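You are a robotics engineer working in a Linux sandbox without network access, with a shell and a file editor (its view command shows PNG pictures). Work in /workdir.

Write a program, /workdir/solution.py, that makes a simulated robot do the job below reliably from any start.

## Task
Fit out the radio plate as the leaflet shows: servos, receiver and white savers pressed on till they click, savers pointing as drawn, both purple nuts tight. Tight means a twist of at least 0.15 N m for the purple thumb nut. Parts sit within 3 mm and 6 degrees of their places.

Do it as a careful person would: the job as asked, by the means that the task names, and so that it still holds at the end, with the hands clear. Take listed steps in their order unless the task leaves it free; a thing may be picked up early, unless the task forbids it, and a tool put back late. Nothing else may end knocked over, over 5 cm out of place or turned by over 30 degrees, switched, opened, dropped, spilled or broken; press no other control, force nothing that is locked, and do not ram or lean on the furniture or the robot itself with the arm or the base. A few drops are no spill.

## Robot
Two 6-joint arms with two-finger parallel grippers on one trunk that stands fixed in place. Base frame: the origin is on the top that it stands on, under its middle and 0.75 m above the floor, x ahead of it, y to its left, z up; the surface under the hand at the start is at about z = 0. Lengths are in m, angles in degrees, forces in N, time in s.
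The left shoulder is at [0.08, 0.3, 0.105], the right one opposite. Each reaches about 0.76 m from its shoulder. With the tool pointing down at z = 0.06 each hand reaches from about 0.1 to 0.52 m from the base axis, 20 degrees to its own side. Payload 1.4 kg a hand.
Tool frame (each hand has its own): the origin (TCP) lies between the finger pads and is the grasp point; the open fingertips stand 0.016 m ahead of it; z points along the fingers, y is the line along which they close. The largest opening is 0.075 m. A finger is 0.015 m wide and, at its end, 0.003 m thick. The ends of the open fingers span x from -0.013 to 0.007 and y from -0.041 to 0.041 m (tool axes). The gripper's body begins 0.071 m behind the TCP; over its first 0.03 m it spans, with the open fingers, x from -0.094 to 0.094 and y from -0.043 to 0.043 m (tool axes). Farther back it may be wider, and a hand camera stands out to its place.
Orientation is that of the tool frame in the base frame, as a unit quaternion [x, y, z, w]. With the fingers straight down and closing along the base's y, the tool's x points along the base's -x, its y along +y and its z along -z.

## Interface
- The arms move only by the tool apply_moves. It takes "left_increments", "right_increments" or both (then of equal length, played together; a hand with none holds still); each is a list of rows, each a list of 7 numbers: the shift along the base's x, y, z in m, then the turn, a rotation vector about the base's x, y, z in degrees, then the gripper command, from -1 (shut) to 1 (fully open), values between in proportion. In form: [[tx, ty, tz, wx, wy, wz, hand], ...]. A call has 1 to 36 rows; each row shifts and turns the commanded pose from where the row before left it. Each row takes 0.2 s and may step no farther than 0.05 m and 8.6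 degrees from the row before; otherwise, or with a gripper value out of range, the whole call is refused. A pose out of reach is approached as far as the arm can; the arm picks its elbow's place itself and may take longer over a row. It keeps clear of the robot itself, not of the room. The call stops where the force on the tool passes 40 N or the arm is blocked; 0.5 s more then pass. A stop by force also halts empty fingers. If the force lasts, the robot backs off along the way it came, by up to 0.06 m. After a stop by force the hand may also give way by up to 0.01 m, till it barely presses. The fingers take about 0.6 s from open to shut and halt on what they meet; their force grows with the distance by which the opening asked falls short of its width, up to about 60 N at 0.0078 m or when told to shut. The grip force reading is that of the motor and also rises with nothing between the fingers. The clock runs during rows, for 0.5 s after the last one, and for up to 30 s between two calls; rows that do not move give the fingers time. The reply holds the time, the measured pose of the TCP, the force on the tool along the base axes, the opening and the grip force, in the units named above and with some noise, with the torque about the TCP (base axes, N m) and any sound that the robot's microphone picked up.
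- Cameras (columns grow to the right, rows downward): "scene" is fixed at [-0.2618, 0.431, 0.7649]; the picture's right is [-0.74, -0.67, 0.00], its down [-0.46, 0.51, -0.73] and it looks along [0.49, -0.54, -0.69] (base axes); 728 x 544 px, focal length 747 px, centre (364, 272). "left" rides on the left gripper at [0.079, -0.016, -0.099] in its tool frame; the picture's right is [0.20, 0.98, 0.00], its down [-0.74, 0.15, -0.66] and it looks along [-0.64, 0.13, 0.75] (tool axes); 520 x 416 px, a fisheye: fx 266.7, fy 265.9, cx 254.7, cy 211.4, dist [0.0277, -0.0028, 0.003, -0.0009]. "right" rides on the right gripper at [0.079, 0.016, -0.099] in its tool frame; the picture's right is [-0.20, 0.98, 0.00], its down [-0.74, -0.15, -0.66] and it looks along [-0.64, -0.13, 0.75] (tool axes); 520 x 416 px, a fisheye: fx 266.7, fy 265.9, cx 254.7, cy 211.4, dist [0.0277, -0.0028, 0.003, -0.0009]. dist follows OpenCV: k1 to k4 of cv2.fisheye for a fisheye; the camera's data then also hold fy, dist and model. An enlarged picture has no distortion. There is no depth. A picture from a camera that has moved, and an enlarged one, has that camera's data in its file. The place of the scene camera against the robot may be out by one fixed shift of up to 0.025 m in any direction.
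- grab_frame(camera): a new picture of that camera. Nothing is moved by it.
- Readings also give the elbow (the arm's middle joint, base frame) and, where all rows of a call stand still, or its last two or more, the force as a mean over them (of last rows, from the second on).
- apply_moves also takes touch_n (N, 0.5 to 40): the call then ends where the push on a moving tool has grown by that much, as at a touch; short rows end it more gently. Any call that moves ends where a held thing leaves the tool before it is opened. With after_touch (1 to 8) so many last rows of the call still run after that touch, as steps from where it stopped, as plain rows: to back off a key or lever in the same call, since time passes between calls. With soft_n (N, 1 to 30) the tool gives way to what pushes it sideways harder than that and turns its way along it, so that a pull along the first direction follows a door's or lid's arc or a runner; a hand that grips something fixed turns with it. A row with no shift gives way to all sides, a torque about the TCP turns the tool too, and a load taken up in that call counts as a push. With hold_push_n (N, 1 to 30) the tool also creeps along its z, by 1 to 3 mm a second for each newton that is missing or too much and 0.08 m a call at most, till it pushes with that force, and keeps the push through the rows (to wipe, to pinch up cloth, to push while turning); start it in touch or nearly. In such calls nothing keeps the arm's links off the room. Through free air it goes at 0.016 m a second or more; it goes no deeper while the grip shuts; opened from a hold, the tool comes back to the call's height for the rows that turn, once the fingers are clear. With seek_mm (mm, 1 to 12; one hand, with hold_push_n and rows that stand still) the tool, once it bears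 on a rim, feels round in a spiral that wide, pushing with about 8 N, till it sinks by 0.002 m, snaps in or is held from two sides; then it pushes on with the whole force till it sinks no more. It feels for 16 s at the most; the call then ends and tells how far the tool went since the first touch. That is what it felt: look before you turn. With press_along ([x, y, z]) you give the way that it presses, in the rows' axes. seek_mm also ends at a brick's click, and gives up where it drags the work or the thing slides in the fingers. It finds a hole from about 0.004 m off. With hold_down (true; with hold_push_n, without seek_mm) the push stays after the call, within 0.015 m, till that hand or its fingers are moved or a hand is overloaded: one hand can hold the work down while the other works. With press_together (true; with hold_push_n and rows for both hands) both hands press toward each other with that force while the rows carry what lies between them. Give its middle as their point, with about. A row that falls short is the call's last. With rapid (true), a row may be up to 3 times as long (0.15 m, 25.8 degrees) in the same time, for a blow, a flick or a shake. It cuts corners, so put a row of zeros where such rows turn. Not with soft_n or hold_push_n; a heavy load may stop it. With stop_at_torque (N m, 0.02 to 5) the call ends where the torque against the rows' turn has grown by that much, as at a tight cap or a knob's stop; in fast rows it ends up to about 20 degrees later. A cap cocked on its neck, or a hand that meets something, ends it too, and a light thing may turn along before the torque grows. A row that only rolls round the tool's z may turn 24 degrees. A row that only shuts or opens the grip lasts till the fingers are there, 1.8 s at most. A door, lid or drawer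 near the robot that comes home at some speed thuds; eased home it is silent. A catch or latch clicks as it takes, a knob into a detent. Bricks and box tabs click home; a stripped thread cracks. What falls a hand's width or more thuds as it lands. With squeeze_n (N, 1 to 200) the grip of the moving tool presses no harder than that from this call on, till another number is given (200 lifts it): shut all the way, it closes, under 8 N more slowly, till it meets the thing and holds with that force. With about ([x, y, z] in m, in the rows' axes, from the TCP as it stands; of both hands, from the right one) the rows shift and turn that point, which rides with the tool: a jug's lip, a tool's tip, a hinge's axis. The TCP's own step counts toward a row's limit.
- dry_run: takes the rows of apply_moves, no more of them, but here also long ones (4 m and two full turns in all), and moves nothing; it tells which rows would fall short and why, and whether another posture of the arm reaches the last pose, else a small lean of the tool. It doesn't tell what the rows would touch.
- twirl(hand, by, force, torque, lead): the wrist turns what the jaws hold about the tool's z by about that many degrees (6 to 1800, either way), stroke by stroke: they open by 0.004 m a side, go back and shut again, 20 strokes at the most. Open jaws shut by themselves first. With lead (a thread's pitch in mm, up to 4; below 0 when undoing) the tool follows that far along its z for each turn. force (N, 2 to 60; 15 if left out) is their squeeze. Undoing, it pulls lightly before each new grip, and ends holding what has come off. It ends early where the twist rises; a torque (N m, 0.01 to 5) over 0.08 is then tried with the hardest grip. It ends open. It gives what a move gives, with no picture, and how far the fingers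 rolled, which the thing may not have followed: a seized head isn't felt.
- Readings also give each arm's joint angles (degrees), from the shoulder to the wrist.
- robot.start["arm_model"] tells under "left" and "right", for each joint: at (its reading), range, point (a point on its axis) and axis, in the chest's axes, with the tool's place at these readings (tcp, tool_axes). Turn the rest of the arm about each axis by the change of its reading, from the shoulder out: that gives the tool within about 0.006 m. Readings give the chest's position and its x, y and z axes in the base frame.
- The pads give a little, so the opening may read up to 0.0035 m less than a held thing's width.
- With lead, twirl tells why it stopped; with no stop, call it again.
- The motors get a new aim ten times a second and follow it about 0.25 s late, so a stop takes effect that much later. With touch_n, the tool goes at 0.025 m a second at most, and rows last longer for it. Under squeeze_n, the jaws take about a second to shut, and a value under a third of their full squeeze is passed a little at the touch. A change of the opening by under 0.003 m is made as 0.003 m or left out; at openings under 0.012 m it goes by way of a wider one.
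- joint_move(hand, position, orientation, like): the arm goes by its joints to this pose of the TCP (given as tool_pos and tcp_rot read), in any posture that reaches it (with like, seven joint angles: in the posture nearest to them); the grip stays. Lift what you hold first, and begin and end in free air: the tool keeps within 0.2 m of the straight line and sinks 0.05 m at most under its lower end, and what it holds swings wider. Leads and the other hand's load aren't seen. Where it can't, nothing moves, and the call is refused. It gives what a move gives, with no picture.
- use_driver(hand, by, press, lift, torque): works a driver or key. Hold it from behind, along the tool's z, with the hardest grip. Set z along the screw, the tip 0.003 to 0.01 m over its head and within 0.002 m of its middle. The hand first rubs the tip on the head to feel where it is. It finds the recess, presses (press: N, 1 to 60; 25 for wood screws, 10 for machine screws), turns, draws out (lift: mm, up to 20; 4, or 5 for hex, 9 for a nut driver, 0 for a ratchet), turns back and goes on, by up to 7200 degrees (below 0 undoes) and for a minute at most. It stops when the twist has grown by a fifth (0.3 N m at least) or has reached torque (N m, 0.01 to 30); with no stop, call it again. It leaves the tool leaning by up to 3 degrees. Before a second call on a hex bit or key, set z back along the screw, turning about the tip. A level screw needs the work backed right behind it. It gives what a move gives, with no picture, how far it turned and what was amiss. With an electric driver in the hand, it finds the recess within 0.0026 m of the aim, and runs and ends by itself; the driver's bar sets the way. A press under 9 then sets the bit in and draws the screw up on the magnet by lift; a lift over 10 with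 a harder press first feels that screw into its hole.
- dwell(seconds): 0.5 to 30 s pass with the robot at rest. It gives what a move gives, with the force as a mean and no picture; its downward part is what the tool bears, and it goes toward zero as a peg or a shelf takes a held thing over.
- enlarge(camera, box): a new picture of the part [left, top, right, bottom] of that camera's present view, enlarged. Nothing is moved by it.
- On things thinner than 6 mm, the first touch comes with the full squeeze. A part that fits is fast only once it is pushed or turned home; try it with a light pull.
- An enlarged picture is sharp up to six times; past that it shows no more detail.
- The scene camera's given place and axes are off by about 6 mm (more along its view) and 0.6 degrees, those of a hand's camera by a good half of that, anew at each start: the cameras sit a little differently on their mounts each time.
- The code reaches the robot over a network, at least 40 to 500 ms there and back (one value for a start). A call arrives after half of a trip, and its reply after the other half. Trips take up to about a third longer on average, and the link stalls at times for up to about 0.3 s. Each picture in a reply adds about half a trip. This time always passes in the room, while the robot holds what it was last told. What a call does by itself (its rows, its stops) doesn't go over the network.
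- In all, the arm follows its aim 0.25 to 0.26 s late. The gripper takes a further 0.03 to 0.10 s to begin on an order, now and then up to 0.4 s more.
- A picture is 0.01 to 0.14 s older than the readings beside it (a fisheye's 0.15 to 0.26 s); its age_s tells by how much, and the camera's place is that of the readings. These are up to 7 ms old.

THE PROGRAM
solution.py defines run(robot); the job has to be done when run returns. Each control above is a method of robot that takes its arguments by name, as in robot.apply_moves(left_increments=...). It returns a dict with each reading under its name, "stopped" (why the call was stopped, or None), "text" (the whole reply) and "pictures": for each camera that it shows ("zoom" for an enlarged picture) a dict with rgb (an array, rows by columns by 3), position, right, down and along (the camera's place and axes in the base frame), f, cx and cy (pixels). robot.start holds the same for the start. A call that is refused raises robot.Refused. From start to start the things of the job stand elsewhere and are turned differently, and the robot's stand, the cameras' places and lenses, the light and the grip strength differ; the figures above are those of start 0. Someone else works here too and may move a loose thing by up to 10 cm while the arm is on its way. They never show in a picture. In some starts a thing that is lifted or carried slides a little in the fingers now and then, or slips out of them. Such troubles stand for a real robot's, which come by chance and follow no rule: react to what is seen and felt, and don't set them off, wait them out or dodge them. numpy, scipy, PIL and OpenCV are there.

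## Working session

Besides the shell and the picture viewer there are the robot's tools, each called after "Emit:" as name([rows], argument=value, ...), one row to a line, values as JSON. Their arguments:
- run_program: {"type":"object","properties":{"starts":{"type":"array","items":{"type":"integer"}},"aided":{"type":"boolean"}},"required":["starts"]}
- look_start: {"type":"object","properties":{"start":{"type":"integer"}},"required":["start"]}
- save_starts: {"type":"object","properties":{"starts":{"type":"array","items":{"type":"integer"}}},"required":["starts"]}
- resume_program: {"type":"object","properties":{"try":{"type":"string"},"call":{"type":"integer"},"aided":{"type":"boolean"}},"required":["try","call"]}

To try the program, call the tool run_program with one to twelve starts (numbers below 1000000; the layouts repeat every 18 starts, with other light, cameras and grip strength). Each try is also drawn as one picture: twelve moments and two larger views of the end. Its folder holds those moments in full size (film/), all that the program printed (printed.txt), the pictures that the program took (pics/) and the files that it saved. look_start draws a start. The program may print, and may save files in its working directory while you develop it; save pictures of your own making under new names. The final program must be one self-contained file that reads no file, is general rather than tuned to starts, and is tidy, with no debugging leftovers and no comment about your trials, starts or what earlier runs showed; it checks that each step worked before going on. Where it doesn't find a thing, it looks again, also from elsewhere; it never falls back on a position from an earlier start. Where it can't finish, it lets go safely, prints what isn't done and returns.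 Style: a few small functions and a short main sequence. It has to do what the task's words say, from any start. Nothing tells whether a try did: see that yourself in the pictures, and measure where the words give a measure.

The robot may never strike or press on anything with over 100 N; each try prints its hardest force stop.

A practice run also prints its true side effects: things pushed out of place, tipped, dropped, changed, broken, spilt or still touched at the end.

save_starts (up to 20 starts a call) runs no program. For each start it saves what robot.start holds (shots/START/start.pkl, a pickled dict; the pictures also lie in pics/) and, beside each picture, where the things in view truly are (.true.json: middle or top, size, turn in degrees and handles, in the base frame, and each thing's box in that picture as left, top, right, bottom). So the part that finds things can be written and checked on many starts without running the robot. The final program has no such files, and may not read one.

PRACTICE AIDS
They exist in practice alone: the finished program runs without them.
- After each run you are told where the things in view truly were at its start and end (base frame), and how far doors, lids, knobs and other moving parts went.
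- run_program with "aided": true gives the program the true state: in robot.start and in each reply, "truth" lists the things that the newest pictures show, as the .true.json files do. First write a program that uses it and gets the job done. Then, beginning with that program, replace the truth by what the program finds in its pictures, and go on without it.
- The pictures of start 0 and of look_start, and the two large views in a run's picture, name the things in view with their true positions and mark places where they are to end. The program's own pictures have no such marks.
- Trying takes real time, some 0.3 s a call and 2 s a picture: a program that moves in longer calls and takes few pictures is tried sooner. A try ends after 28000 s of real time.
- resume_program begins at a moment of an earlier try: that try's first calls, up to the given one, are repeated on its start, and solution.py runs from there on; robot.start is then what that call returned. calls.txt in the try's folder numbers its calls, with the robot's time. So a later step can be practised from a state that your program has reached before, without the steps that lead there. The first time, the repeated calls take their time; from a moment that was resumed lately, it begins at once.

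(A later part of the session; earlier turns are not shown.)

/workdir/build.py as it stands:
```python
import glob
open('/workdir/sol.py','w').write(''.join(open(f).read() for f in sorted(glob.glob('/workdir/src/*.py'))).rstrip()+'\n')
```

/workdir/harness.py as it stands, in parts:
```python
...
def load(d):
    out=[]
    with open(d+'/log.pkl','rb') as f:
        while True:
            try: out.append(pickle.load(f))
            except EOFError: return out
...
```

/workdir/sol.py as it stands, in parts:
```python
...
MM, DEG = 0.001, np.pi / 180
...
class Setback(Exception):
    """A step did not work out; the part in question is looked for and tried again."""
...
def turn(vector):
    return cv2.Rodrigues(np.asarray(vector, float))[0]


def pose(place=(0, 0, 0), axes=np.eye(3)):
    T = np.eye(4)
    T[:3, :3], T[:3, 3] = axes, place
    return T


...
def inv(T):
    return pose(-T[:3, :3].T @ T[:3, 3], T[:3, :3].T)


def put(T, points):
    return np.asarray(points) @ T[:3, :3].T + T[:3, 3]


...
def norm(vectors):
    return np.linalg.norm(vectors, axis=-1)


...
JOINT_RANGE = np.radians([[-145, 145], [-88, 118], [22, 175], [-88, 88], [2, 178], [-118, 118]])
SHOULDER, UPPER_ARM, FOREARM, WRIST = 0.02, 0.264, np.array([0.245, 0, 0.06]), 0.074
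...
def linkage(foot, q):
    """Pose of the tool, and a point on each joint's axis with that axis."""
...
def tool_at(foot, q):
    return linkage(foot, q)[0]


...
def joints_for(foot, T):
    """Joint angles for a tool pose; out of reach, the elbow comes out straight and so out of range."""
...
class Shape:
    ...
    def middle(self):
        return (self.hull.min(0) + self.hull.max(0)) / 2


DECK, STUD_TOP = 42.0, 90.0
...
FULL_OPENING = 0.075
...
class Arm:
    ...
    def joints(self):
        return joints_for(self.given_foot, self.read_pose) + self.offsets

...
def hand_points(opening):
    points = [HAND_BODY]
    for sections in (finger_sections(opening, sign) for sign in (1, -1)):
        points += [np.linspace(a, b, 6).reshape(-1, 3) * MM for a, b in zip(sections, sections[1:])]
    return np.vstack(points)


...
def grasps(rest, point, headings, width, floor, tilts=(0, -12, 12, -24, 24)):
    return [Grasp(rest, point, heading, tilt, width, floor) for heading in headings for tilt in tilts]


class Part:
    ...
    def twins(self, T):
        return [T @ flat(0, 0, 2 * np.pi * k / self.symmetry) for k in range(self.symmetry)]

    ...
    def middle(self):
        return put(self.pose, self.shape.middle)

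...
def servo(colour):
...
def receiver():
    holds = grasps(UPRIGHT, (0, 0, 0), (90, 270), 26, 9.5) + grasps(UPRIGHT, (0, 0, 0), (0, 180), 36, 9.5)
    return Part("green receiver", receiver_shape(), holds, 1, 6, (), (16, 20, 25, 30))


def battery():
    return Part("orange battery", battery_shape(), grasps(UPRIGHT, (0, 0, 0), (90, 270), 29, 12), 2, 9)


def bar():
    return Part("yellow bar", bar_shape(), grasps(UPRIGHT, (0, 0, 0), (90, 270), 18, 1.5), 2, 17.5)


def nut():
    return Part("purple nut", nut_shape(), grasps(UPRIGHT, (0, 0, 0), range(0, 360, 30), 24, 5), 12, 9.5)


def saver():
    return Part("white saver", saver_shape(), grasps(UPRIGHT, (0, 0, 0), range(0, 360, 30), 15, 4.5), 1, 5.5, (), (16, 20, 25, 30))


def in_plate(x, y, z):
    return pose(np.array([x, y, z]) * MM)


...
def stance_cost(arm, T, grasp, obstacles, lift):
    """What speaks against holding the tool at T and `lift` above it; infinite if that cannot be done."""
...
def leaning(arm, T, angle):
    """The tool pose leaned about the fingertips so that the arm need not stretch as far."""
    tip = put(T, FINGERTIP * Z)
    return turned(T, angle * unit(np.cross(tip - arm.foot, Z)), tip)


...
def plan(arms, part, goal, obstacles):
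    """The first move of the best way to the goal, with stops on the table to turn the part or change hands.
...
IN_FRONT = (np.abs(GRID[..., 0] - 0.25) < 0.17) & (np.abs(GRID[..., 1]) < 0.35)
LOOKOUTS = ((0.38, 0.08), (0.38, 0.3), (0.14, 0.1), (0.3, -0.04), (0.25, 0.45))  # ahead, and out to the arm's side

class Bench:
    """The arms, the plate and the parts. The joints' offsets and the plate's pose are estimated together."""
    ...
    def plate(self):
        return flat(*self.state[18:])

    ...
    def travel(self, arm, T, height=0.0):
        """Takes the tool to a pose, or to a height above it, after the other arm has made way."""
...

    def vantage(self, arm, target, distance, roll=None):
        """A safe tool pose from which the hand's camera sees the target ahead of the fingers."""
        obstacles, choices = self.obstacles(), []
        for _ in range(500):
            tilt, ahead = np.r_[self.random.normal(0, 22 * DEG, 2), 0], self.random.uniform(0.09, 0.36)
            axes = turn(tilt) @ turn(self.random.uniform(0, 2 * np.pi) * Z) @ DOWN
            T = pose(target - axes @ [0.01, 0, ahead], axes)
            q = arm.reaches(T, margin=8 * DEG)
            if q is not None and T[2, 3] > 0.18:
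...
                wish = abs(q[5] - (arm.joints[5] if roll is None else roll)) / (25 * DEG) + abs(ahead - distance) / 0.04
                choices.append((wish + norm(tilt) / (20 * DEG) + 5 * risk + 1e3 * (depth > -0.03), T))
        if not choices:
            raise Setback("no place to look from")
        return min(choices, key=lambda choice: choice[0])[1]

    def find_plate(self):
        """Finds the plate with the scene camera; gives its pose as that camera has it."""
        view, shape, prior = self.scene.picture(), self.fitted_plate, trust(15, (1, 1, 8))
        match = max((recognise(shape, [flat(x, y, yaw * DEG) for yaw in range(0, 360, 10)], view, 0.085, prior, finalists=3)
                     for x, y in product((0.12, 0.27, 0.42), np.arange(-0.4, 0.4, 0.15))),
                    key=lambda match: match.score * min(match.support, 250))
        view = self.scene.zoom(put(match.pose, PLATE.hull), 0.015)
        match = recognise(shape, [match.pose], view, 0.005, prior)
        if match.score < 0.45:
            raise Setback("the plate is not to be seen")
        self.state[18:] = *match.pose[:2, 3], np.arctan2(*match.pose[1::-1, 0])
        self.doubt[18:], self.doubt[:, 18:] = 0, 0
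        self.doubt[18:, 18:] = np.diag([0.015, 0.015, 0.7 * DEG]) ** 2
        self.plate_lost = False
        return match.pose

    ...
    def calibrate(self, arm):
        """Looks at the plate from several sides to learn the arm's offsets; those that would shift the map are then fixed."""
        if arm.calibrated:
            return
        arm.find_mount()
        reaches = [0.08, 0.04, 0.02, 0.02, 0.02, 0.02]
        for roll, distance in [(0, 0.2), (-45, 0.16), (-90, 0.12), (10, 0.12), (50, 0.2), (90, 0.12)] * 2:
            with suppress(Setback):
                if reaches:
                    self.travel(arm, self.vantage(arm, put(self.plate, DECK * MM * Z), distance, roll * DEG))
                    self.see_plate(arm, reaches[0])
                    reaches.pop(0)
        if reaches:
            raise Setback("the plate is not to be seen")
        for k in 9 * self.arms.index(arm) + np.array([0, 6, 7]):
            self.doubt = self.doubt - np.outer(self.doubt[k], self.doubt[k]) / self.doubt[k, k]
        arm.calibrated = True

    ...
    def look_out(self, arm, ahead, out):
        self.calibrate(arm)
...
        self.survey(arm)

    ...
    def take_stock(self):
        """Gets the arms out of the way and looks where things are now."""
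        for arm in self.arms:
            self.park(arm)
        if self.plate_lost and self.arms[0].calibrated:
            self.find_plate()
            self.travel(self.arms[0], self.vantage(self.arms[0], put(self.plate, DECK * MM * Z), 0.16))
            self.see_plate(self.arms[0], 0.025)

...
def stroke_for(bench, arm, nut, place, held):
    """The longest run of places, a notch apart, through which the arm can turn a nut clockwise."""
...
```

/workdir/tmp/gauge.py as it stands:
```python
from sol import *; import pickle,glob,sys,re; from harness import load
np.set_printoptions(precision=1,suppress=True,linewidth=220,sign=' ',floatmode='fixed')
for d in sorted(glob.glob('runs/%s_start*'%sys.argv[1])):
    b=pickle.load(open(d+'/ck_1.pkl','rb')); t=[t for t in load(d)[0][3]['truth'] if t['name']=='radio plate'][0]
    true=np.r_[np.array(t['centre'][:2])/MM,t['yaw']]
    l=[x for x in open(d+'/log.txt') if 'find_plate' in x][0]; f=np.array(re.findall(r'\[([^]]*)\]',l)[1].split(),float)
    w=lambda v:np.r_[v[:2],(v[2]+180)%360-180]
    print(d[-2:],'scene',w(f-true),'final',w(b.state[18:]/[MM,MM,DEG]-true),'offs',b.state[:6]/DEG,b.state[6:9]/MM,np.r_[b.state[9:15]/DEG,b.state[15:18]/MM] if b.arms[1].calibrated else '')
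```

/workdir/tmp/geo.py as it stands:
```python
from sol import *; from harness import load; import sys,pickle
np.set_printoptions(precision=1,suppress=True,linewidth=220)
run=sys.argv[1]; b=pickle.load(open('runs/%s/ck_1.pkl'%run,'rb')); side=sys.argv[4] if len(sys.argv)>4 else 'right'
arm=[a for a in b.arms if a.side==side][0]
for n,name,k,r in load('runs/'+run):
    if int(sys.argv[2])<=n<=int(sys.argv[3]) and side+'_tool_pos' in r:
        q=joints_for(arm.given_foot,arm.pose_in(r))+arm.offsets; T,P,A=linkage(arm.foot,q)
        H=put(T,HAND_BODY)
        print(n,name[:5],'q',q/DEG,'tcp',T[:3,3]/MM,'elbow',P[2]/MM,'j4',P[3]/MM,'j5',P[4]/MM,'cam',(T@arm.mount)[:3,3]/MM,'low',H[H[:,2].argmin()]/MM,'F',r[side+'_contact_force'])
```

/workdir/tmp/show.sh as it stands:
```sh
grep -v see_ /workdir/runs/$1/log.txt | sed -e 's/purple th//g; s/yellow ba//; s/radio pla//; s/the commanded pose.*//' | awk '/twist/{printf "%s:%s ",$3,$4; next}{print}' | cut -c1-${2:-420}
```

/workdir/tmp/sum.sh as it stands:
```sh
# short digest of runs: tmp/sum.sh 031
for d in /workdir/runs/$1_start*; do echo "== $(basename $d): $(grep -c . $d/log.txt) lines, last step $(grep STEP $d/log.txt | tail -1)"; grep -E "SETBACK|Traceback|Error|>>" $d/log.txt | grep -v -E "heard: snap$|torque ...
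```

Emit:
run_program(starts=[37,48,49,50,51,52,53], aided=true)

```text
start 37: the program ran to its end; ended at 217 s after 126 calls; force stops 0; side effects: none; picture: runs/033_start37/film.png
truly, at the start (base frame, m): radio plate middle [0.186, 0.058, 0.045], turned -145.0 degrees; orange battery pack middle [0.305, -0.206, 0.015], turned -9.0 degrees; yellow battery bar middle [0.274, -0.328, 0.004], turned -87.0 degrees; blue servo middle [0.272, -0.114, 0.01], turned 117.0 degrees; white servo saver middle [0.215, -0.12, 0.006], turned 1.0 degrees; red servo middle [0.19, -0.215, 0.01], turned 64.0 degrees; white servo saver middle [0.335, -0.097, 0.006], turned -81.0 degrees; green receiver middle [0.367, 0.068, 0.009], turned 122.0 degrees; purple thumb nut middle [0.401, -0.142, 0.008], turned 30.0 degrees; purple thumb nut middle [0.397, -0.221, 0.008], turned 172.0 degrees; intake trumpet middle [0.355, 0.271, 0.021], turned -90.0 degrees; intake trumpet middle [0.359, 0.323, 0.021], turned -90.0 degrees; brass thumb nut middle [0.42, 0.295, 0.008], turned -90.0 degrees; intake trumpet middle [0.359, 0.219, 0.021], turned -90.0 degrees; brass thumb nut middle [0.42, 0.36, 0.008], turned -90.0 degrees; intake trumpet middle [0.355, 0.375, 0.021], turned -90.0 degrees
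truly, at the end (base frame, m): radio plate middle [0.186, 0.058, 0.045], turned -145.0 degrees; orange battery pack middle [0.305, -0.206, 0.015], turned -9.0 degrees; yellow battery bar middle [0.274, -0.328, 0.004], turned -87.0 degrees; blue servo middle [0.272, -0.114, 0.01], turned 117.0 degrees; white servo saver middle [0.215, -0.12, 0.006], turned 1.0 degrees; red servo middle [0.19, -0.215, 0.01], turned 64.0 degrees; white servo saver middle [0.335, -0.097, 0.006], turned -81.0 degrees; green receiver middle [0.367, 0.068, 0.009], turned 122.0 degrees; purple thumb nut middle [0.401, -0.142, 0.008], turned 30.0 degrees; purple thumb nut middle [0.397, -0.221, 0.008], turned 172.0 degrees; intake trumpet middle [0.359, 0.323, 0.021], turned -90.0 degrees; intake trumpet middle [0.355, 0.271, 0.021], turned -90.0 degrees; brass thumb nut middle [0.42, 0.295, 0.008], turned -90.0 degrees; brass thumb nut middle [0.42, 0.36, 0.008], turned -90.0 degrees; intake trumpet middle [0.359, 0.219, 0.021], turned -90.0 degrees; intake trumpet middle [0.355, 0.375, 0.021], turned -90.0 degrees
Not done (no place to look from): finding the plate and the parts, the steering servo, the speed servo, the receiver, the battery, the battery bar, the first nut, the second nut, tightening the nuts, the steering saver, the speed saver.

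start 48: the program ran to its end; ended at 207 s after 102 calls; force stops 0; side effects: none; picture: runs/033_start48/film.png
truly, at the start (base frame, m): radio plate middle [0.187, -0.089, 0.045], turned -114.0 degrees; orange battery pack middle [0.329, -0.06, 0.015], turned 92.0 degrees; yellow battery bar middle [0.343, -0.348, 0.004], turned -99.0 degrees; blue servo middle [0.325, -0.135, 0.01], turned 28.0 degrees; white servo saver middle [0.42, -0.322, 0.006], turned 78.0 degrees; red servo middle [0.32, 0.078, 0.01], turned 41.0 degrees; white servo saver middle [0.182, 0.067, 0.006], turned -138.0 degrees; green receiver middle [0.36, -0.235, 0.009], turned 0.0 degrees; purple thumb nut middle [0.338, 0.006, 0.008], turned 51.0 degrees; purple thumb nut middle [0.489, -0.354, 0.008], turned 131.0 degrees; intake trumpet middle [0.409, 0.273, 0.021], turned -90.0 degrees; intake trumpet middle [0.405, 0.325, 0.021], turned -90.0 degrees; intake trumpet middle [0.405, 0.221, 0.021], turned -90.0 degrees; brass thumb nut middle [0.47, 0.31, 0.008], turned -90.0 degrees; cylinder head middle [0.324, 0.25, 0.017], turned -90.0 degrees; brass thumb nut middle [0.47, 0.245, 0.008], turned -90.0 degrees
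truly, at the end (base frame, m): radio plate middle [0.187, -0.089, 0.045], turned -114.0 degrees; orange battery pack middle [0.329, -0.06, 0.015], turned 92.0 degrees; yellow battery bar middle [0.343, -0.348, 0.004], turned -99.0 degrees; blue servo middle [0.325, -0.135, 0.01], turned 28.0 degrees; white servo saver middle [0.42, -0.322, 0.006], turned 78.0 degrees; red servo middle [0.32, 0.078, 0.01], turned 41.0 degrees; white servo saver middle [0.182, 0.067, 0.006], turned -138.0 degrees; green receiver middle [0.36, -0.235, 0.009], turned 0.0 degrees; purple thumb nut middle [0.338, 0.006, 0.008], turned 51.0 degrees; purple thumb nut middle [0.489, -0.354, 0.008], turned 131.0 degrees; intake trumpet middle [0.409, 0.273, 0.021], turned -90.0 degrees; intake trumpet middle [0.405, 0.325, 0.021], turned -90.0 degrees; intake trumpet middle [0.405, 0.221, 0.021], turned -90.0 degrees; brass thumb nut middle [0.47, 0.31, 0.008], turned -90.0 degrees; cylinder head middle [0.324, 0.25, 0.017], turned -90.0 degrees; brass thumb nut middle [0.47, 0.245, 0.008], turned -90.0 degrees

start 49: the program ran to its end; ended at 64 s after 47 calls; force stops 0; side effects: none; picture: runs/033_start49/film.png
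truly, at the start (base frame, m): radio plate middle [0.183, -0.081, 0.045], turned -175.0 degrees; orange battery pack middle [0.412, -0.244, 0.015], turned -64.0 degrees; yellow battery bar middle [0.437, -0.307, 0.004], turned -102.0 degrees; blue servo middle [0.494, -0.035, 0.01], turned -65.0 degrees; white servo saver middle [0.282, -0.266, 0.006], turned -49.0 degrees; red servo middle [0.379, 0.055, 0.01], turned -75.0 degrees; white servo saver middle [0.345, -0.059, 0.006], turned 172.0 degrees; green receiver middle [0.472, -0.182, 0.009], turned 110.0 degrees; purple thumb nut middle [0.497, -0.254, 0.008], turned 112.0 degrees; purple thumb nut middle [0.347, -0.175, 0.008], turned -1.0 degrees; intake trumpet middle [0.409, 0.273, 0.021], turned -90.0 degrees; intake trumpet middle [0.405, 0.325, 0.021], turned -90.0 degrees; intake trumpet middle [0.405, 0.221, 0.021], turned -90.0 degrees; brass thumb nut middle [0.47, 0.31, 0.008], turned -90.0 degrees; cylinder head middle [0.324, 0.25, 0.017], turned -90.0 degrees; brass thumb nut middle [0.47, 0.245, 0.008], turned -90.0 degrees
truly, at the end (base frame, m): radio plate middle [0.183, -0.081, 0.045], turned -175.0 degrees; orange battery pack middle [0.412, -0.244, 0.015], turned -64.0 degrees; yellow battery bar middle [0.437, -0.307, 0.004], turned -102.0 degrees; blue servo middle [0.494, -0.035, 0.01], turned -65.0 degrees; white servo saver middle [0.282, -0.266, 0.006], turned -49.0 degrees; red servo middle [0.379, 0.055, 0.01], turned -75.0 degrees; white servo saver middle [0.345, -0.059, 0.006], turned 172.0 degrees; green receiver middle [0.472, -0.182, 0.009], turned 110.0 degrees; purple thumb nut middle [0.497, -0.254, 0.008], turned 112.0 degrees; purple thumb nut middle [0.347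, -0.175, 0.008], turned -1.0 degrees; intake trumpet middle [0.409, 0.273, 0.021], turned -90.0 degrees; intake trumpet middle [0.405, 0.325, 0.021], turned -90.0 degrees; intake trumpet middle [0.405, 0.221, 0.021], turned -90.0 degrees; brass thumb nut middle [0.47, 0.31, 0.008], turned -90.0 degrees; cylinder head middle [0.324, 0.25, 0.017], turned -90.0 degrees; brass thumb nut middle [0.47, 0.245, 0.008], turned -90.0 degrees

start 50: the program ran to its end; ended at 105 s after 63 calls; force stops 0; side effects: none; picture: runs/033_start50/film.png
truly, at the start (base frame, m): radio plate middle [0.316, -0.188, 0.045], turned -81.0 degrees; orange battery pack middle [0.17, -0.206, 0.015], turned 44.0 degrees; yellow battery bar middle [0.33, -0.356, 0.004], turned -77.0 degrees; blue servo middle [0.479, -0.212, 0.01], turned -177.0 degrees; white servo saver middle [0.505, -0.069, 0.006], turned 107.0 degrees; red servo middle [0.434, -0.008, 0.01], turned -138.0 degrees; white servo saver middle [0.337, 0.053, 0.006], turned 18.0 degrees; green receiver middle [0.337, -0.032, 0.009], turned -82.0 degrees; purple thumb nut middle [0.408, -0.409, 0.008], turned 96.0 degrees; purple thumb nut middle [0.429, -0.299, 0.008], turned 96.0 degrees; intake trumpet middle [0.405, 0.275, 0.021], turned -90.0 degrees; intake trumpet middle [0.409, 0.223, 0.021], turned -90.0 degrees; brass thumb nut middle [0.47, 0.26, 0.008], turned -90.0 degrees; intake trumpet middle [0.405, 0.171, 0.021], turned -90.0 degrees; cylinder head middle [0.324, 0.2, 0.017], turned -90.0 degrees; brass thumb nut middle [0.47, 0.195, 0.008], turned -90.0 degrees
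truly, at the end (base frame, m): radio plate middle [0.316, -0.188, 0.045], turned -81.0 degrees; orange battery pack middle [0.17, -0.206, 0.015], turned 44.0 degrees; yellow battery bar middle [0.33, -0.356, 0.004], turned -77.0 degrees; blue servo middle [0.479, -0.212, 0.01], turned -177.0 degrees; white servo saver middle [0.505, -0.069, 0.006], turned 107.0 degrees; red servo middle [0.434, -0.008, 0.01], turned -138.0 degrees; white servo saver middle [0.337, 0.053, 0.006], turned 18.0 degrees; green receiver middle [0.337, -0.032, 0.009], turned -82.0 degrees; purple thumb nut middle [0.408, -0.409, 0.008], turned 96.0 degrees; purple thumb nut middle [0.429, -0.299, 0.008], turned 96.0 degrees; intake trumpet middle [0.405, 0.275, 0.021], turned -90.0 degrees; intake trumpet middle [0.409, 0.223, 0.021], turned -90.0 degrees; brass thumb nut middle [0.47, 0.26, 0.008], turned -90.0 degrees; intake trumpet middle [0.405, 0.171, 0.021], turned -90.0 degrees; cylinder head middle [0.324, 0.2, 0.017], turned -90.0 degrees; brass thumb nut middle [0.47, 0.195, 0.008], turned -90.0 degrees

start 51: the program ran to its end; ended at 265 s after 138 calls; force stops 0; side effects: none; picture: runs/033_start51/film.png
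truly, at the start (base frame, m): radio plate middle [0.334, -0.134, 0.045], turned -90.0 degrees; orange battery pack middle [0.142, -0.228, 0.015], turned 155.0 degrees; yellow battery bar middle [0.229, -0.369, 0.004], turned -103.0 degrees; blue servo middle [0.431, 0.076, 0.01], turned 29.0 degrees; white servo saver middle [0.421, -0.271, 0.006], turned 35.0 degrees; red servo middle [0.228, -0.184, 0.01], turned -81.0 degrees; white servo saver middle [0.494, -0.18, 0.006], turned 170.0 degrees; green receiver middle [0.176, 0.001, 0.009], turned 4.0 degrees; purple thumb nut middle [0.436, -0.003, 0.008], turned -59.0 degrees; purple thumb nut middle [0.402, -0.345, 0.008], turned -117.0 degrees; intake trumpet middle [0.409, 0.273, 0.021], turned -90.0 degrees; intake trumpet middle [0.405, 0.325, 0.021], turned -90.0 degrees; intake trumpet middle [0.405, 0.221, 0.021], turned -90.0 degrees; brass thumb nut middle [0.47, 0.31, 0.008], turned -90.0 degrees; cylinder head middle [0.324, 0.25, 0.017], turned -90.0 degrees; brass thumb nut middle [0.47, 0.245, 0.008], turned -90.0 degrees
truly, at the end (base frame, m): radio plate middle [0.334, -0.134, 0.045], turned -90.0 degrees; orange battery pack middle [0.142, -0.228, 0.015], turned 155.0 degrees; yellow battery bar middle [0.229, -0.369, 0.004], turned -103.0 degrees; blue servo middle [0.431, 0.076, 0.01], turned 29.0 degrees; white servo saver middle [0.421, -0.271, 0.006], turned 35.0 degrees; red servo middle [0.228, -0.184, 0.01], turned -81.0 degrees; white servo saver middle [0.494, -0.18, 0.006], turned 170.0 degrees; green receiver middle [0.176, 0.001, 0.009], turned 4.0 degrees; purple thumb nut middle [0.436, -0.003, 0.008], turned -59.0 degrees; purple thumb nut middle [0.402, -0.345, 0.008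], turned -117.0 degrees; intake trumpet middle [0.409, 0.273, 0.021], turned -90.0 degrees; intake trumpet middle [0.405, 0.325, 0.021], turned -90.0 degrees; intake trumpet middle [0.405, 0.221, 0.021], turned -90.0 degrees; brass thumb nut middle [0.47, 0.31, 0.008], turned -90.0 degrees; cylinder head middle [0.324, 0.25, 0.017], turned -90.0 degrees; brass thumb nut middle [0.47, 0.245, 0.008], turned -90.0 degrees
Not done (no place to look from): finding the plate and the parts, the steering servo, the speed servo, the receiver, the battery, the battery bar, the first nut, the second nut, tightening the nuts, the steering saver, the speed saver.

start 52: the program ran to its end; ended at 256 s after 126 calls; force stops 0; side effects: none; picture: runs/033_start52/film.png
truly, at the start (base frame, m): radio plate middle [0.194, -0.059, 0.045], turned -177.0 degrees; orange battery pack middle [0.166, -0.201, 0.015], turned -144.0 degrees; yellow battery bar middle [0.318, -0.276, 0.004], turned -99.0 degrees; blue servo middle [0.239, 0.132, 0.01], turned -56.0 degrees; white servo saver middle [0.329, 0.02, 0.006], turned -110.0 degrees; red servo middle [0.394, 0.064, 0.01], turned 108.0 degrees; white servo saver middle [0.344, -0.063, 0.006], turned 65.0 degrees; green receiver middle [0.336, -0.194, 0.009], turned -84.0 degrees; purple thumb nut middle [0.354, 0.179, 0.008], turned -180.0 degrees; purple thumb nut middle [0.182, -0.284, 0.008], turned 120.0 degrees; intake trumpet middle [0.355, 0.271, 0.021], turned -90.0 degrees; intake trumpet middle [0.359, 0.323, 0.021], turned -90.0 degrees; brass thumb nut middle [0.42, 0.295, 0.008], turned -90.0 degrees; brass thumb nut middle [0.42, 0.36, 0.008], turned -90.0 degrees; intake trumpet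 middle [0.359, 0.219, 0.021], turned -90.0 degrees; intake trumpet middle [0.355, 0.375, 0.021], turned -90.0 degrees
truly, at the end (base frame, m): radio plate middle [0.194, -0.059, 0.045], turned -177.0 degrees; orange battery pack middle [0.166, -0.201, 0.015], turned -144.0 degrees; yellow battery bar middle [0.318, -0.276, 0.004], turned -99.0 degrees; blue servo middle [0.239, 0.132, 0.01], turned -56.0 degrees; white servo saver middle [0.329, 0.02, 0.006], turned -110.0 degrees; red servo middle [0.394, 0.064, 0.01], turned 108.0 degrees; white servo saver middle [0.344, -0.063, 0.006], turned 65.0 degrees; green receiver middle [0.336, -0.194, 0.009], turned -84.0 degrees; purple thumb nut middle [0.354, 0.179, 0.008], turned -180.0 degrees; purple thumb nut middle [0.182, -0.284, 0.008], turned 120.0 degrees; intake trumpet middle [0.355, 0.271, 0.021], turned -90.0 degrees; intake trumpet middle [0.359, 0.323, 0.021], turned -90.0 degrees; brass thumb nut middle [0.42, 0.295, 0.008], turned -90.0 degrees; brass thumb nut middle [0.42, 0.36, 0.008], turned -90.0 degrees; intake trumpet middle [0.359, 0.219, 0.021], turned -90.0 degrees; intake trumpet middle [0.355, 0.375, 0.021], turned -90.0 degrees
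Not done (no place to look from): finding the plate and the parts, the steering servo, the speed servo, the receiver, the battery, the battery bar, the first nut, the second nut, tightening the nuts, the steering saver, the speed saver.

start 53: the program ran to its end; ended at 304 s after 203 calls; force stops 0; side effects: none; picture: runs/033_start53/film.png
truly, at the start (base frame, m): radio plate middle [0.27, -0.19, 0.045], turned -174.0 degrees; orange battery pack middle [0.472, -0.268, 0.015], turned 115.0 degrees; yellow battery bar middle [0.253, -0.351, 0.004], turned -115.0 degrees; blue servo middle [0.426, -0.033, 0.01], turned 11.0 degrees; white servo saver middle [0.298, 0.073, 0.006], turned 1.0 degrees; red servo middle [0.126, 0.086, 0.01], turned -54.0 degrees; white servo saver middle [0.248, 0.103, 0.006], turned -67.0 degrees; green receiver middle [0.412, -0.095, 0.009], turned 121.0 degrees; purple thumb nut middle [0.409, -0.16, 0.008], turned -119.0 degrees; purple thumb nut middle [0.46, -0.327, 0.008], turned -164.0 degrees; intake trumpet middle [0.409, 0.273, 0.021], turned -90.0 degrees; intake trumpet middle [0.405, 0.325, 0.021], turned -90.0 degrees; intake trumpet middle [0.405, 0.221, 0.021], turned -90.0 degrees; brass thumb nut middle [0.47, 0.31, 0.008], turned -90.0 degrees; cylinder head middle [0.324, 0.25, 0.017], turned -90.0 degrees; brass thumb nut middle [0.47, 0.245, 0.008], turned -90.0 degrees
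truly, at the end (base frame, m): radio plate middle [0.27, -0.19, 0.045], turned -174.0 degrees; orange battery pack middle [0.472, -0.268, 0.015], turned 115.0 degrees; yellow battery bar middle [0.253, -0.351, 0.004], turned -115.0 degrees; blue servo middle [0.426, -0.033, 0.01], turned 11.0 degrees; white servo saver middle [0.298, 0.073, 0.006], turned 1.0 degrees; red servo middle [0.126, 0.086, 0.01], turned -54.0 degrees; white servo saver middle [0.248, 0.103, 0.006], turned -67.0 degrees; green receiver middle [0.412, -0.095, 0.009], turned 121.0 degrees; purple thumb nut middle [0.409, -0.16, 0.008], turned -119.0 degrees; purple thumb nut middle [0.46, -0.327, 0.008], turned -164.0 degrees; intake trumpet middle [0.409, 0.273, 0.021], turned -90.0 degrees; intake trumpet middle [0.405, 0.325, 0.021], turned -90.0 degrees; intake trumpet middle [0.405, 0.221, 0.021], turned -90.0 degrees; brass thumb nut middle [0.47, 0.31, 0.008], turned -90.0 degrees; cylinder head middle [0.324, 0.25, 0.017], turned -90.0 degrees; brass thumb nut middle [0.47, 0.245, 0.008], turned -90.0 degrees
Not done (no place to look from): finding the plate and the parts, the steering servo, the speed servo, the receiver, the battery, the battery bar, the first nut, the second nut, tightening the nuts, the steering saver, the speed saver.
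```

```bash
cd /workdir && cat > tmp/found.sh <<'E'
for d in /workdir/runs/$1_start*; do echo "$(basename $d) $(sed '/CHECKPOINT/q' $d/log.txt | grep see_plate | awk '{printf "%s ",substr($4,1,4)}') | $(grep FOUND $d/log.txt | sed -E 's/.*\[([^]]*)\] yaw.*/\1/' | awk '{m=sqrt($1*$1+$2*$2); printf "%.0f/%.0f ",m,$3}')"; done
E
chmod +x tmp/found.sh; tmp/sum.sh 033 | grep -v "lines, last"; tmp/found.sh 033; ./py tmp/gauge.py 033
```

```text
[38] SETBACK no place to look from
[50] SETBACK no place to look from
[62] SETBACK no place to look from
[74] SETBACK no place to look from
[86] SETBACK no place to look from
[98] SETBACK no place to look from
[110] SETBACK no place to look from
[122] SETBACK no place to look from
[17]   >>  the right upper arm leant on something, up to 52 N | hardest press of base, trunk or arm so far: 45 N | stopped in row 28 (right hand): the arm was blocked (up
[18]   >> joint_move the right upper arm leant on something, up to 25 N | hardest press of base, trunk or arm so far: 45 N
[19]   >>  the right upper arm leant on something, up to 7 N | hardest press of base, trunk or arm so far: 45 N
[21]   >>  hardest press of base, trunk or arm so far: 45 N
[23]   >>  hardest press of base, trunk or arm so far: 45 N
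[25]   >>  hardest press of base, trunk or arm so far: 45 N
[36]   >>  hardest press of base, trunk or arm so far: 45 N
[38]   >>  hardest press of base, trunk or arm so far: 45 N
[39] SETBACK no place to look from
[40]   >>  hardest press of base, trunk or arm so far: 45 N
[41]   >>  hardest press of base, trunk or arm so far: 45 N
[42]   >>  hardest press of base, trunk or arm so far: 45 N
[36] SETBACK no place to look from
[48] SETBACK no place to look from
[40] SETBACK no place to look from
[53] SETBACK no place to look from
[66] SETBACK no place to look from
[79] SETBACK no place to look from
[93] SETBACK no place to look from
[107] SETBACK no place to look from
[121] SETBACK no place to look from
[134] SETBACK no place to look from
[38] SETBACK no place to look from
[50] SETBACK no place to look from
[62] SETBACK no place to look from
[74] SETBACK no place to look from
[86] SETBACK no place to look from
[98] SETBACK no place to look from
[110] SETBACK no place to look from
[122] SETBACK no place to look from
[20] SETBACK the plate is not to be seen
[70] SETBACK no place to look from
[104] SETBACK no place to look from
[120] SETBACK no place to look from
[134] SETBACK no place to look from
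[151] SETBACK no place to look from
[183] SETBACK no place to look from
[199] SETBACK no place to look from
033_start37 0.41 0.78 0.76 0.70 0.73 0.76 0.65  | 
033_start48 0.71 0.67 0.67 0.77 0.78 0.67  | 5/-3 5/-2 6/-1 6/-2 6/-2 6/0 8/-1 4/1 7/-0 
033_start49 0.72 0.79 0.75 0.78 0.81 0.74  | 4/-3 3/-3 4/-2 5/-3 6/-2 3/-0 4/-1 2/0 4/-1 
033_start50 0.75 0.77 0.75 0.80 0.73 0.77  | 3/-3 1/-3 1/-1 2/-2 2/-2 1/-1 1/-1 2/-0 2/-0 
033_start51 0.73 0.68 0.70 0.72 0.74 0.71  | 
033_start52 0.62 0.65 0.67 0.64 0.72 0.62  | 
033_start53 0.66 0.73 0.81 0.73 0.70 0.77 0.74 0.75 0.78 0.73 0.71  | Traceback (most recent call last):
  File "/workdir/tmp/gauge.py", line 4, in <module>
    b=pickle.load(open(d+'/ck_1.pkl','rb')); t=[t for t in load(d)[0][3]['truth'] if t['name']=='radio plate'][0]
                  ~~~~^^^^^^^^^^^^^^^^^^^^
FileNotFoundError: [Errno 2] No such file or directory: 'runs/033_start37/ck_1.pkl'
```

```bash
cd /workdir && tmp/show.sh 033_start52 | sed -n 1,40p | cut -c1-200 | grep -v "identify score"; grep -n "stopped" runs/033_start48/log.txt | cut -c1-400 | head -5;  ./py tmp/geo.py 033_start48 10 21; ./py - <<'E'
from sol import *; from harness import load
import pickle
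np.set_printoptions(precision=1,suppress=True,linewidth=220)
for n,name,k,r in load('runs/033_start52')[20:40]:
    if 'right_joint angles' in r: print(n,name,r['right_joint angles'],r['right_tool_pos'])
E
```

```text
[0] STEP 1 t 0.0
[2] find_plate score 0.70/498 [ 211.   -58.1 -176.9] 10.5s
[9] find_mount score 0.59/223 [ 1.6  0.2  3.5 -0.2 -0.2  0.1] 8.1s
[25] identify blue servo [247.2 137.4  10. ] 0.74/388
[26] identify red servo [396.6  70.1  10. ] 0.82/293
[27] identify green receiver [ 341.  -188.3   10. ] 0.89/250
[28] identify orange battery [ 173.8 -197.1   10. ] 0.82/183
[29] identify r [ 322.3 -267.1   10. ] 0.75/268
[30] identify purple nut [ 189.4 -282.2   10. ] 0.83/177
[31] identify purple nut [355.4 178.8  10. ] 0.27/177
[32] identify white saver [334.9  24.8  10. ] 0.75/232
[33] identify white saver [344.8 -55.7  10. ] 0.76/217
[36] identify purple nut [355.3 180.8  10. ] 0.70/193
[38] SETBACK no place to look from
[44] find_plate score 0.70/498 [ 198.2  -54.7 -176.8] 9.9s
[50] SETBACK no place to look from
[56] find_plate score 0.70/498 [ 198.2  -54.7 -176.8] 9.2s
[62] SETBACK no place to look from
[68] find_plate score 0.70/498 [ 198.2  -54.7 -176.8] 10.7s
[74] SETBACK no place to look from
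[80] find_plate score 0.70/498 [ 198.2  -54.7 -176.8] 9.7s
[86] SETBACK no place to look from
[92] find_plate score 0.70/498 [ 198.2  -54.7 -176.8] 10.4s
[98] SETBACK no place to look from
[104] find_plate score 0.69/498 [ 198.2  -54.7 -176.8] 8.7s
[110] SETBACK no place to look from
[116] find_plate score 0.70/498 [ 198.3  -54.8 -176.8] 8.6s
[122] SETBACK no place to look from
7:[17]   >> apply_moves the right upper arm leant on something, up to 52 N | hardest press of base, trunk or arm so far: 45 N | stopped in row 28 (right hand): the arm was blocked (upper arm on something outside); the commanded pose is now the measured one
10 apply q [ 19.5 -39.3 117.8  76.3  68.4  26.3] tcp [ 156.5 -176.3  202.1] elbow [ -87.3 -346.8  311.9] j4 [ 127.8 -270.5  419.4] j5 [ 157.5 -260.   352.4] cam [  53.9 -200.2  274.2] low [ 134.4 -249.   238.6] F [1.1, -0.3, 2.2]
12 apply q [ 33.  -33.3 117.   73.7  78.9  47.5] tcp [ 162.2 -149.6  190.2] elbow [ -53.4 -365.7  328.2] j4 [ 145.3 -236.6  414.8] j5 [ 169.2 -221.1  346.5] cam [  67.1 -150.6  275.4] low [ 133.8 -214.7  235.5] F [-1.4, -2.1, -2.5]
14 apply q [ 58.1 -19.6 103.2  74.1  87.7 -85.7] tcp [218.5 -99.2 218.2] elbow [  15.  -356.   356.1] j4 [ 140.1 -155.   443.3] j5 [ 155.  -131.2  374.8] cam [ 258.1 -191.8  296.6] low [ 186.8 -160.6  266.5] F [1.8, 2.4, 2.1]
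15 apply q [ 63.8 -31.7 113.9  77.3  85.9 -86.6] tcp [ 167.7 -133.7  196.1] elbow [  -1.1 -404.   332.2] j4 [ 102.6 -193.5  424.8] j5 [ 114.  -170.4  355.4] cam [ 221.2 -219.1  274.4] low [ 145.6 -197.6  246.5] F [1.3, 1.0, 2.8]
17 apply q [ 63.9 -49.9 120.   73.3  94.1 -10.4] tcp [ 128.8 -184.4  199.4] elbow [ -28.6 -461.1  277.4] j4 [  63.6 -272.6  417.3] j5 [  82.9 -233.   357.9] cam [  65.6 -291.3  228.6] low [  51.5 -301.   212.1] F [9.3, -0.8, 1.0]
18 joint q [ 62.9 -49.2 119.8  73.8  92.4 -12.4] tcp [ 127.8 -184.4  197.7] elbow [ -30.8 -457.8  279.9] j4 [  65.6 -269.8  417.8] j5 [  85.2 -231.6  357.6] cam [  68.  -292.6  229.5] low [  54.  -302.9  213.3] F [4.4, -1.1, 0.8]
19 apply q [ 46.  -30.4 106.3  77.1  82.9  -0.4] tcp [ 160.8 -154.9  220. ] elbow [ -27.5 -379.3  335.2] j4 [ 127.4 -218.9  453. ] j5 [ 150.7 -194.7  387. ] cam [  76.6 -235.5  271.9] low [ 101.2 -277.4  254.4] F [2.9, -1.3, 1.7]
21 apply q [ 75.5 -26.2 111.   72.7 102.1 -17.9] tcp [ 146.2 -123.2  194.4] elbow [  27.1 -391.3  344.2] j4 [  86.8 -160.4  426.4] j5 [  93.9 -133.   358. ] cam [ 105.7 -229.2  252.9] low [  96.2 -246.4  239.7] F [1.5, 1.6, 1.8]
21 apply_moves [13.8, -43.5, 0.0, 123.9, 74.2, 60.8, 45.2] [0.1598, -0.1639, 0.1991]
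23 apply_moves [-0.2, -12.0, 0.0, 96.1, 75.1, 88.8, 2.1] [0.307, -0.2956, 0.2083]
34 apply_moves [18.4, -1.8, 0.0, 91.6, 69.5, 70.1, -22.0] [0.3334, -0.1656, 0.1948]
37 apply_moves [14.0, -33.5, 0.0, 107.8, 73.5, 100.0, 2.2] [0.2445, -0.2821, 0.2244]
39 apply_moves [14.0, -33.5, 0.0, 107.8, 73.6, 100.0, 2.2] [0.2444, -0.2822, 0.2241]
```

```bash
cd /workdir && python3 - <<'E'
G='src/g_bench.py'
s=open(G).read()
a=s.index('    def vantage'); b=s.index('    def find_plate')
s=s[:a]+'''    def face(self, arm, target, distance, roll=None):
        """Takes the arm to a safe posture in which the hand points at a target from about this far."""
        obstacles, choices = self.obstacles(), []
        for q in self.random.uniform(*VIEWING_RANGE, (600, 6)):
            q[0], q[5] = q[0] * arm.outward, q[5] + (arm.joints[5] if roll is None else roll)
            ahead, aside, up = (target - linkage(arm.foot, q)[1][3]) @ turn(q[0] * Z)
            q[3] = np.arctan2(-ahead, -up) + np.pi - q[1] - q[2]
            q[4] = np.pi / 2 - np.arctan2(aside, np.hypot(ahead, up) - WRIST)
            q = np.clip(q - arm.offsets, *(JOINT_RANGE + [7 * DEG, -7 * DEG]).T) + arm.offsets
            T = tool_at(arm.foot, q)
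            seen_at = put(inv(T), target) - [-0.03, 0, distance]
            if T[2, 3] > 0.12 and norm(seen_at) < 0.3:
                depth, risk = obstacles.risk(arm, q, hand_points(FULL_OPENING))
                wish = norm(seen_at / [0.02, 0.02, 0.04]) + np.arccos(-T[2, 2]) / (20 * DEG)
                choices.append((wish + 5 * risk + 1e3 * (depth > -0.03), q))
        if not choices:
            raise Setback("no place to look from")
        self.travel(arm, tool_at(arm.foot, min(choices, key=lambda choice: choice[0])[1]))

'''+s[b:]
s=s.replace("self.travel(arm, self.vantage(arm, put(self.plate, DECK * MM * Z), distance, roll * DEG))","self.face(arm, put(self.plate, DECK * MM * Z), distance, roll * DEG)")
s=s.replace("self.travel(arm, self.vantage(arm, np.array([ahead, out * arm.outward, 0]), 0.22))","self.face(arm, np.array([ahead, out * arm.outward, 0]), 0.22)")
s=s.replace("self.travel(self.arms[0], self.vantage(self.arms[0], put(self.plate, DECK * MM * Z), 0.16))","self.face(self.arms[0], put(self.plate, DECK * MM * Z), 0.16)")
s=s.replace("LOOKOUTS =","VIEWING_RANGE = np.radians([[-95, -35, 55, 0, 0, -10], [40, 35, 135, 0, 0, 10]])\nLOOKOUTS =",1)
open(G,'w').write(s)
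E
python3 build.py; cat > tmp/face.py <<'E'
from sol import *; import sol,pickle,time
np.set_printoptions(precision=0,suppress=True,linewidth=220,sign=' ',floatmode='fixed')
b=pickle.load(open('runs/033_start48/ck_1.pkl','rb'))
def tr(arm,T):
    q=joints_for(arm.foot,T); P=linkage(arm.foot,q)[1]
    print('   q',q/DEG,'tcp',T[:3,3]/MM,'elbow',P[2]/MM,'seen',put(inv(T),tgt)/MM,'tilt %d'%(np.arccos(-T[2,2])/DEG),'risk %.3f %.1f'%b.obstacles().risk(arm,q,hand_points(.075)))
b.travel=tr
for arm in b.arms:
    for ahead,out in LOOKOUTS:
        tgt=np.array([ahead,out*arm.outward,0]); t=time.time(); b.face(arm,tgt,.22)
    tgt=put(b.plate,DECK*MM*Z)
    for roll, distance in [(0, 0.2), (-45, 0.16), (-90, 0.12), (10, 0.12), (50, 0.2), (90, 0.12)]: b.face(arm,tgt,distance,roll*DEG)
print(time.time()-t)
E
./py tmp/face.py
```

```text
   q [ 30.   2.  83.  79.  86.  10.] tcp [ 296. -136.  211.] elbow [  75. -284.  371.] seen [-39.  -1. 231.] tilt 16 risk -0.089 0.0
   q [-7. -5. 93. 79. 84. -2.] tcp [ 303. -313.  192.] elbow [  50. -298.  371.] seen [-32.   0. 205.] tilt 13 risk -0.077 0.0
   q [ 51. -12. 110.  79.  80.  -7.] tcp [ 150. -138.  152.] elbow [  29. -326.  365.] seen [-14.   4. 156.] tilt 10 risk -0.043 0.0
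   q [47. 11. 77. 79. 83. -7.] tcp [263. -48. 193.] elbow [ 100. -246.  366.] seen [-43.   0. 211.] tilt 15 risk -0.096 0.0
   q [ -9. -24. 110.  79. 109.   1.] tcp [ 212. -376.  189.] elbow [ -34. -284.  349.] seen [  2.  -2. 207.] tilt 23 risk -0.041 0.0
   q [ 63. -20. 109.  79.  95.   7.] tcp [ 142. -140.  173.] elbow [  20. -359.  356.] seen [-44.   0. 144.] tilt 12 risk -0.042 0.0
   q [ 50. -15. 105.  79.  85. -38.] tcp [ 193. -144.  177.] elbow [  20. -335.  362.] seen [-30.  11. 144.] tilt 12 risk -0.079 0.0
   q [ 61. -12. 109.  77.  94. -80.] tcp [ 211. -118.  159.] elbow [  36. -326.  366.] seen [-44.   0. 115.] tilt 6 risk -0.086 0.0
   q [ 55. -10. 108.  78.  88.  11.] tcp [ 156. -125.  152.] elbow [  37. -318.  368.] seen [-44.   0. 113.] tilt 4 risk -0.047 0.0
   q [ 59. -24. 110.  79.  92.  55.] tcp [ 123. -117.  184.] elbow [   7. -371.  349.] seen [-43.  -1. 155.] tilt 14 risk -0.098 0.0
   q [ 59. -16. 111.  76.  92.  94.] tcp [141. -74. 160.] elbow [  25. -342.  361.] seen [-44.   0. 121.] tilt 9 risk -0.102 0.0
   q [-55.  17.  77.  81.  68.  -6.] tcp [ 294.   71.  167.] elbow [ 116.  220.  357.] seen [-28.   2. 186.] tilt 22 risk -0.090 0.0
   q [-52.  18. 106.  81.  43.   2.] tcp [ 294.  203.  120.] elbow [ 123.  220.  356.] seen [-29.  -0. 175.] tilt 52 risk -0.050 0.0
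   q [-71.  16.  84.  81.  88.  -2.] tcp [ 161.   21.  137.] elbow [  90.  213.  359.] seen [  80.    6.  138.] tilt 1 risk -0.085 0.0
   q [-48.  18.  68.  81.  98.   4.] tcp [ 282.   25.  190.] elbow [ 128.  225.  356.] seen [-17.  -2. 201.] tilt 15 risk -0.097 0.0
   q [-21.  33.  70.  81.  61.   7.] tcp [ 425.  253.  120.] elbow [ 211.  242.  328.] seen [ 229.   13.  176.] tilt 29 risk -0.086 0.0
   q [-78.  10.  72.  81.  82.   1.] tcp [150. -17. 215.] elbow [  74.  234.  365.] seen [-23.  -0. 189.] tilt 18 risk -0.096 0.0
   q [-65.  12.  79.  77.  99. -51.] tcp [154. -35. 186.] elbow [  92.  233.  363.] seen [-44.  -0. 150.] tilt 15 risk -0.130 0.0
   q [-69.  21.  71.  81.  93. -97.] tcp [152. -89. 167.] elbow [ 101.  192.  351.] seen [-44.   0. 123.] tilt 7 risk -0.083 0.0
   q [-68.  23.  73.  79.  95.   4.] tcp [181. -30. 140.] elbow [ 106.  186.  348.] seen [-44.   0. 103.] tilt 7 risk -0.078 0.0
   q [-79.  12.  77.  79.  81.  50.] tcp [185. -22. 194.] elbow [  75.  226.  363.] seen [-44.  -0. 158.] tilt 15 risk -0.100 0.0
   q [-77.  18.  81.  72.  82.  96.] tcp [215. -68. 148.] elbow [  84.  200.  356.] seen [-44.   0. 101.] tilt 11 risk -0.072 0.0
1.4560744762420654
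```

```bash
cd /workdir && sed -i 's/if T\[2, 3\] > 0.12 and norm(seen_at)/if T[2, 3] > 0.15 and norm(seen_at)/' src/g_bench.py && python3 build.py && cat > tmp/plansim.py <<'E'
"""Plans the whole job offline on saved benches."""
from sol import *; import sol,pickle,time,glob,sys
from harness import load
sol.say=lambda *a:None
np.set_printoptions(precision=0,suppress=True,linewidth=220,floatmode='fixed')
PL=[(-74,0,16),(-30,0,16),(14,0,43.5),(66,0,43.5),(66,0,72.5),(66,35,80.5),(66,-35,80.5),(-74,-10,56),(-30,-10,56)]
class R: pass
def bench(d):
    old=pickle.load(open(d+'/ck_1.pkl','rb')); r=R(); r.start=pickle.load(open('shots/0/start.pkl','rb'))
    b=Bench(r,[servo("blue"), servo("red"), receiver(), battery(), bar(), nut(), nut(), saver(), saver()])
    b.bare=old.bare; b.state[-3:]=old.state[-3:]
    for p,q in zip(b.parts,old.parts): p.pose=q.pose
    b.arms[0].calibrated=True
    return b
def sim(b,verbose=False):
    out=[]
    for part,pl in zip(b.parts,PL):
        place=in_plate(*pl); s=''
        if part.pose is None or norm(part.middle[:2])>.7: out.append('?'); continue
        for k in range(6):
            o=b.obstacles(part)
            try: arm,g,lean,stop=plan(b.arms,part,b.plate@place,o)
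            except Setback: s+='NOWAY@%s'%(part.middle[:2]/MM); break
            c1=stance_cost(arm,leaning(arm,part.pose@g.pose,lean),g,o,.03)
            c2=stance_cost(arm,stop@g.pose,g,o,.03) if stop is not None else min(stance_cost(arm,T@g.pose,g,o,part.entry+.015) for T in part.twins(b.plate@place))
            s+='%s%d/%d%s(%.0f,%.0f)'%(arm.side[0],g.width/MM,g.tilt,'+%d'%(lean/DEG) if lean else '',c1,c2)
            if stop is None: break
            s+='>'; part.pose=stop
        if 'nut' in part.name: s+=' st%d'%(3*max(len(stroke_for(b,a,part,place,inv(part.grasps[0].pose))) for a in b.arms))
        part.place=place; out.append(s)
    return out
if __name__=='__main__':
    for d in sorted(sum((glob.glob('runs/%s_start*'%r) for r in sys.argv[1:]),[])):
        if glob.glob(d+'/ck_1.pkl'): print(int(d.split('start')[1])%18,' | '.join(sim(bench(d))),flush=True)
E
./py tmp/plansim.py 032 033
```

```text
0 l54/-40(2,2)>r20/0(0,1) | r54/-40(2,2)>l20/0(0,2) | r26/0(0,1) | r29/0(0,1) | r18/0(1,1) | r24/0(0,1) st222 | r24/0(2,1) st198 | r15/0(0,0) | r15/0(0,0)
1 r38/0(1,0)>r54/-45(2,1)>l20/0(0,1) | ? | l36/0(1,0) | r29/0(2,1) | NOWAY@[ 301. -338.] | r24/0(0,1) st216 | r24/0(0,1) st219 | r15/0(0,4) | l15/0(1,0)
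2 r40/-12(1,0)>l54/-45(2,1)>r20/0(0,1) | l54/0(1,1)>r54/-45(2,1)>r20/0(0,1) | r36/0(0,0) | r29/0(1,1) | r18/0(1,1) | r24/0(0,1) st225 | r24/0(1,2) st69 | r15/0(0,0) | r15/0(0,0)
3 l54/-15(1,1)>l54/-45(2,1)>r20/0(0,1) | l38/12(1,0)>l54/-45(2,1)>r20/0(0,1) | r36/-24(0,0)>r36/0(0,0) | r29/0(0,1) | r18/0(1,1) | r24/0(0,1) st222 | r24/0(2,1) st231 | r15/0+5(1,0) | r15/0(0,0)
4 l38/0(0,0)>l54/-45(2,1)>r20/0(0,1) | l54/-45(27,2)>r54/-45(2,1)>r20/0(2,1) | r36/0(0,1) | r29/0(0,1) | r18/0(1,1) | r24/0(0,1) st216 | r24/0(1,1) st216 | r15/0(0,0) | l15/-12(0,0)>r15/0(0,0)
5 r54/30(60,1)>l54/-45(2,2)>r20/0(0,1) | r38/0(1,0)>l54/-45(2,2)>r20/0(0,1) | l36/0(2,0)>r36/0(0,1) | r29/0(0,1) | r18/0(1,3) | r24/0(0,2) st27 | r24/0(1,1) st72 | r15/0(0,0) | l15/-12(4,0)>r15/0(0,0)
6 r40/-12(1,0)>r54/-45(2,1)>r20/0(0,1) | r40/0(1,0)>l54/-45(2,1)>r20/0(0,1) | l26/24(4,0)>r36/0(0,0) | r29/0(0,1) | r18/0(1,1) | r24/0(2,1) st222 | l24/-12(0,0)>r24/0(0,1) st228 | l15/0(0,0) | r15/0(0,0)
7 r40/12(4,1)>r54/-45(2,2)>r20/0(0,1) | l38/0(1,0)>r54/-45(2,2)>r20/0(0,1) | r36/-12(0,0)>r36/0(0,0) | r29/0(5,1) | r18/12+5(7,1)>r18/0(1,1) | r24/0(0,1) st222 | r24/0(2,1) st222 | r15/0(1,1) | r15/0(0,0)
8 r40/0(1,0)>r54/-45(2,1)>r20/0(0,1) | NOWAY@[ 450. -184.] | ? | NOWAY@[ 152. -349.] | r18/0(1,2) | r24/0(0,1) st213 | r24/-24(1,1)>r24/0(0,2) st90 | r15/0(0,0) | r15/0(0,0)
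9 r54/-40(2,2)>r20/0(0,1) | r54/-45(3,1)>r20/0(0,1) | r36/0(0,0) | r29/0(3,1) | r18/0(1,1) | r24/0(6,1) st225 | r24/0(8,1) st225 | r15/0(1,0) | r15/0(0,0)
10 l54/-45(2,1)>r20/0(0,1) | l54/-45(2,1)>r20/0(0,1) | r36/0(0,1) | r29/0(0,1) | r18/0(5,1) | r24/0(0,1) st216 | r24/0(0,1) st219 | r15/0(0,0) | r15/0(0,0)
11 l54/-40(2,2)>r20/0(0,1) | l38/-12(1,0)>l54/-45(2,1)>r20/0(0,1) | l36/-12(0,0)>r36/0(0,0) | r29/0(0,1) | NOWAY@[ 186. -224.] | r24/0(0,1) st219 | r24/0(0,1) st222 | l15/0(0,0) | r15/0(1,0)
12 r40/0(1,0)>r54/-45(2,2)>r20/0(0,1) | l38/0(1,0)>r54/-45(2,2)>r20/0(0,1) | r26/0(0,1) | r29/0(0,1) | r18/12+10(1,1)>r18/0(1,1) | r24/0(0,1) st225 | r24/0(6,1) st228 | r15/0(0,0) | r15/0(0,0)
13 r38/24(3,1)>l54/-45(2,1)>r20/0(0,1) | l38/0(1,0)>l54/-45(2,1)>r20/0(0,1) | r36/0(0,0) | r29/0(0,1) | NOWAY@[ 443. -307.] | r24/0(0,1) st228 | r24/0(0,1) st99 | r15/0(0,0) | r15/0(0,0)
14 r38/-12(1,0)>l54/-45(2,1)>r20/0(0,1) | r38/-12(1,0)>l54/-45(2,1)>r20/0(0,1) | r36/0(0,0) | r29/0(0,1) | NOWAY@[ 331. -358.] | r24/0(5,1) st216 | r24/0(0,1) st222 | r15/0(1,0) | r15/0(3,0)
```

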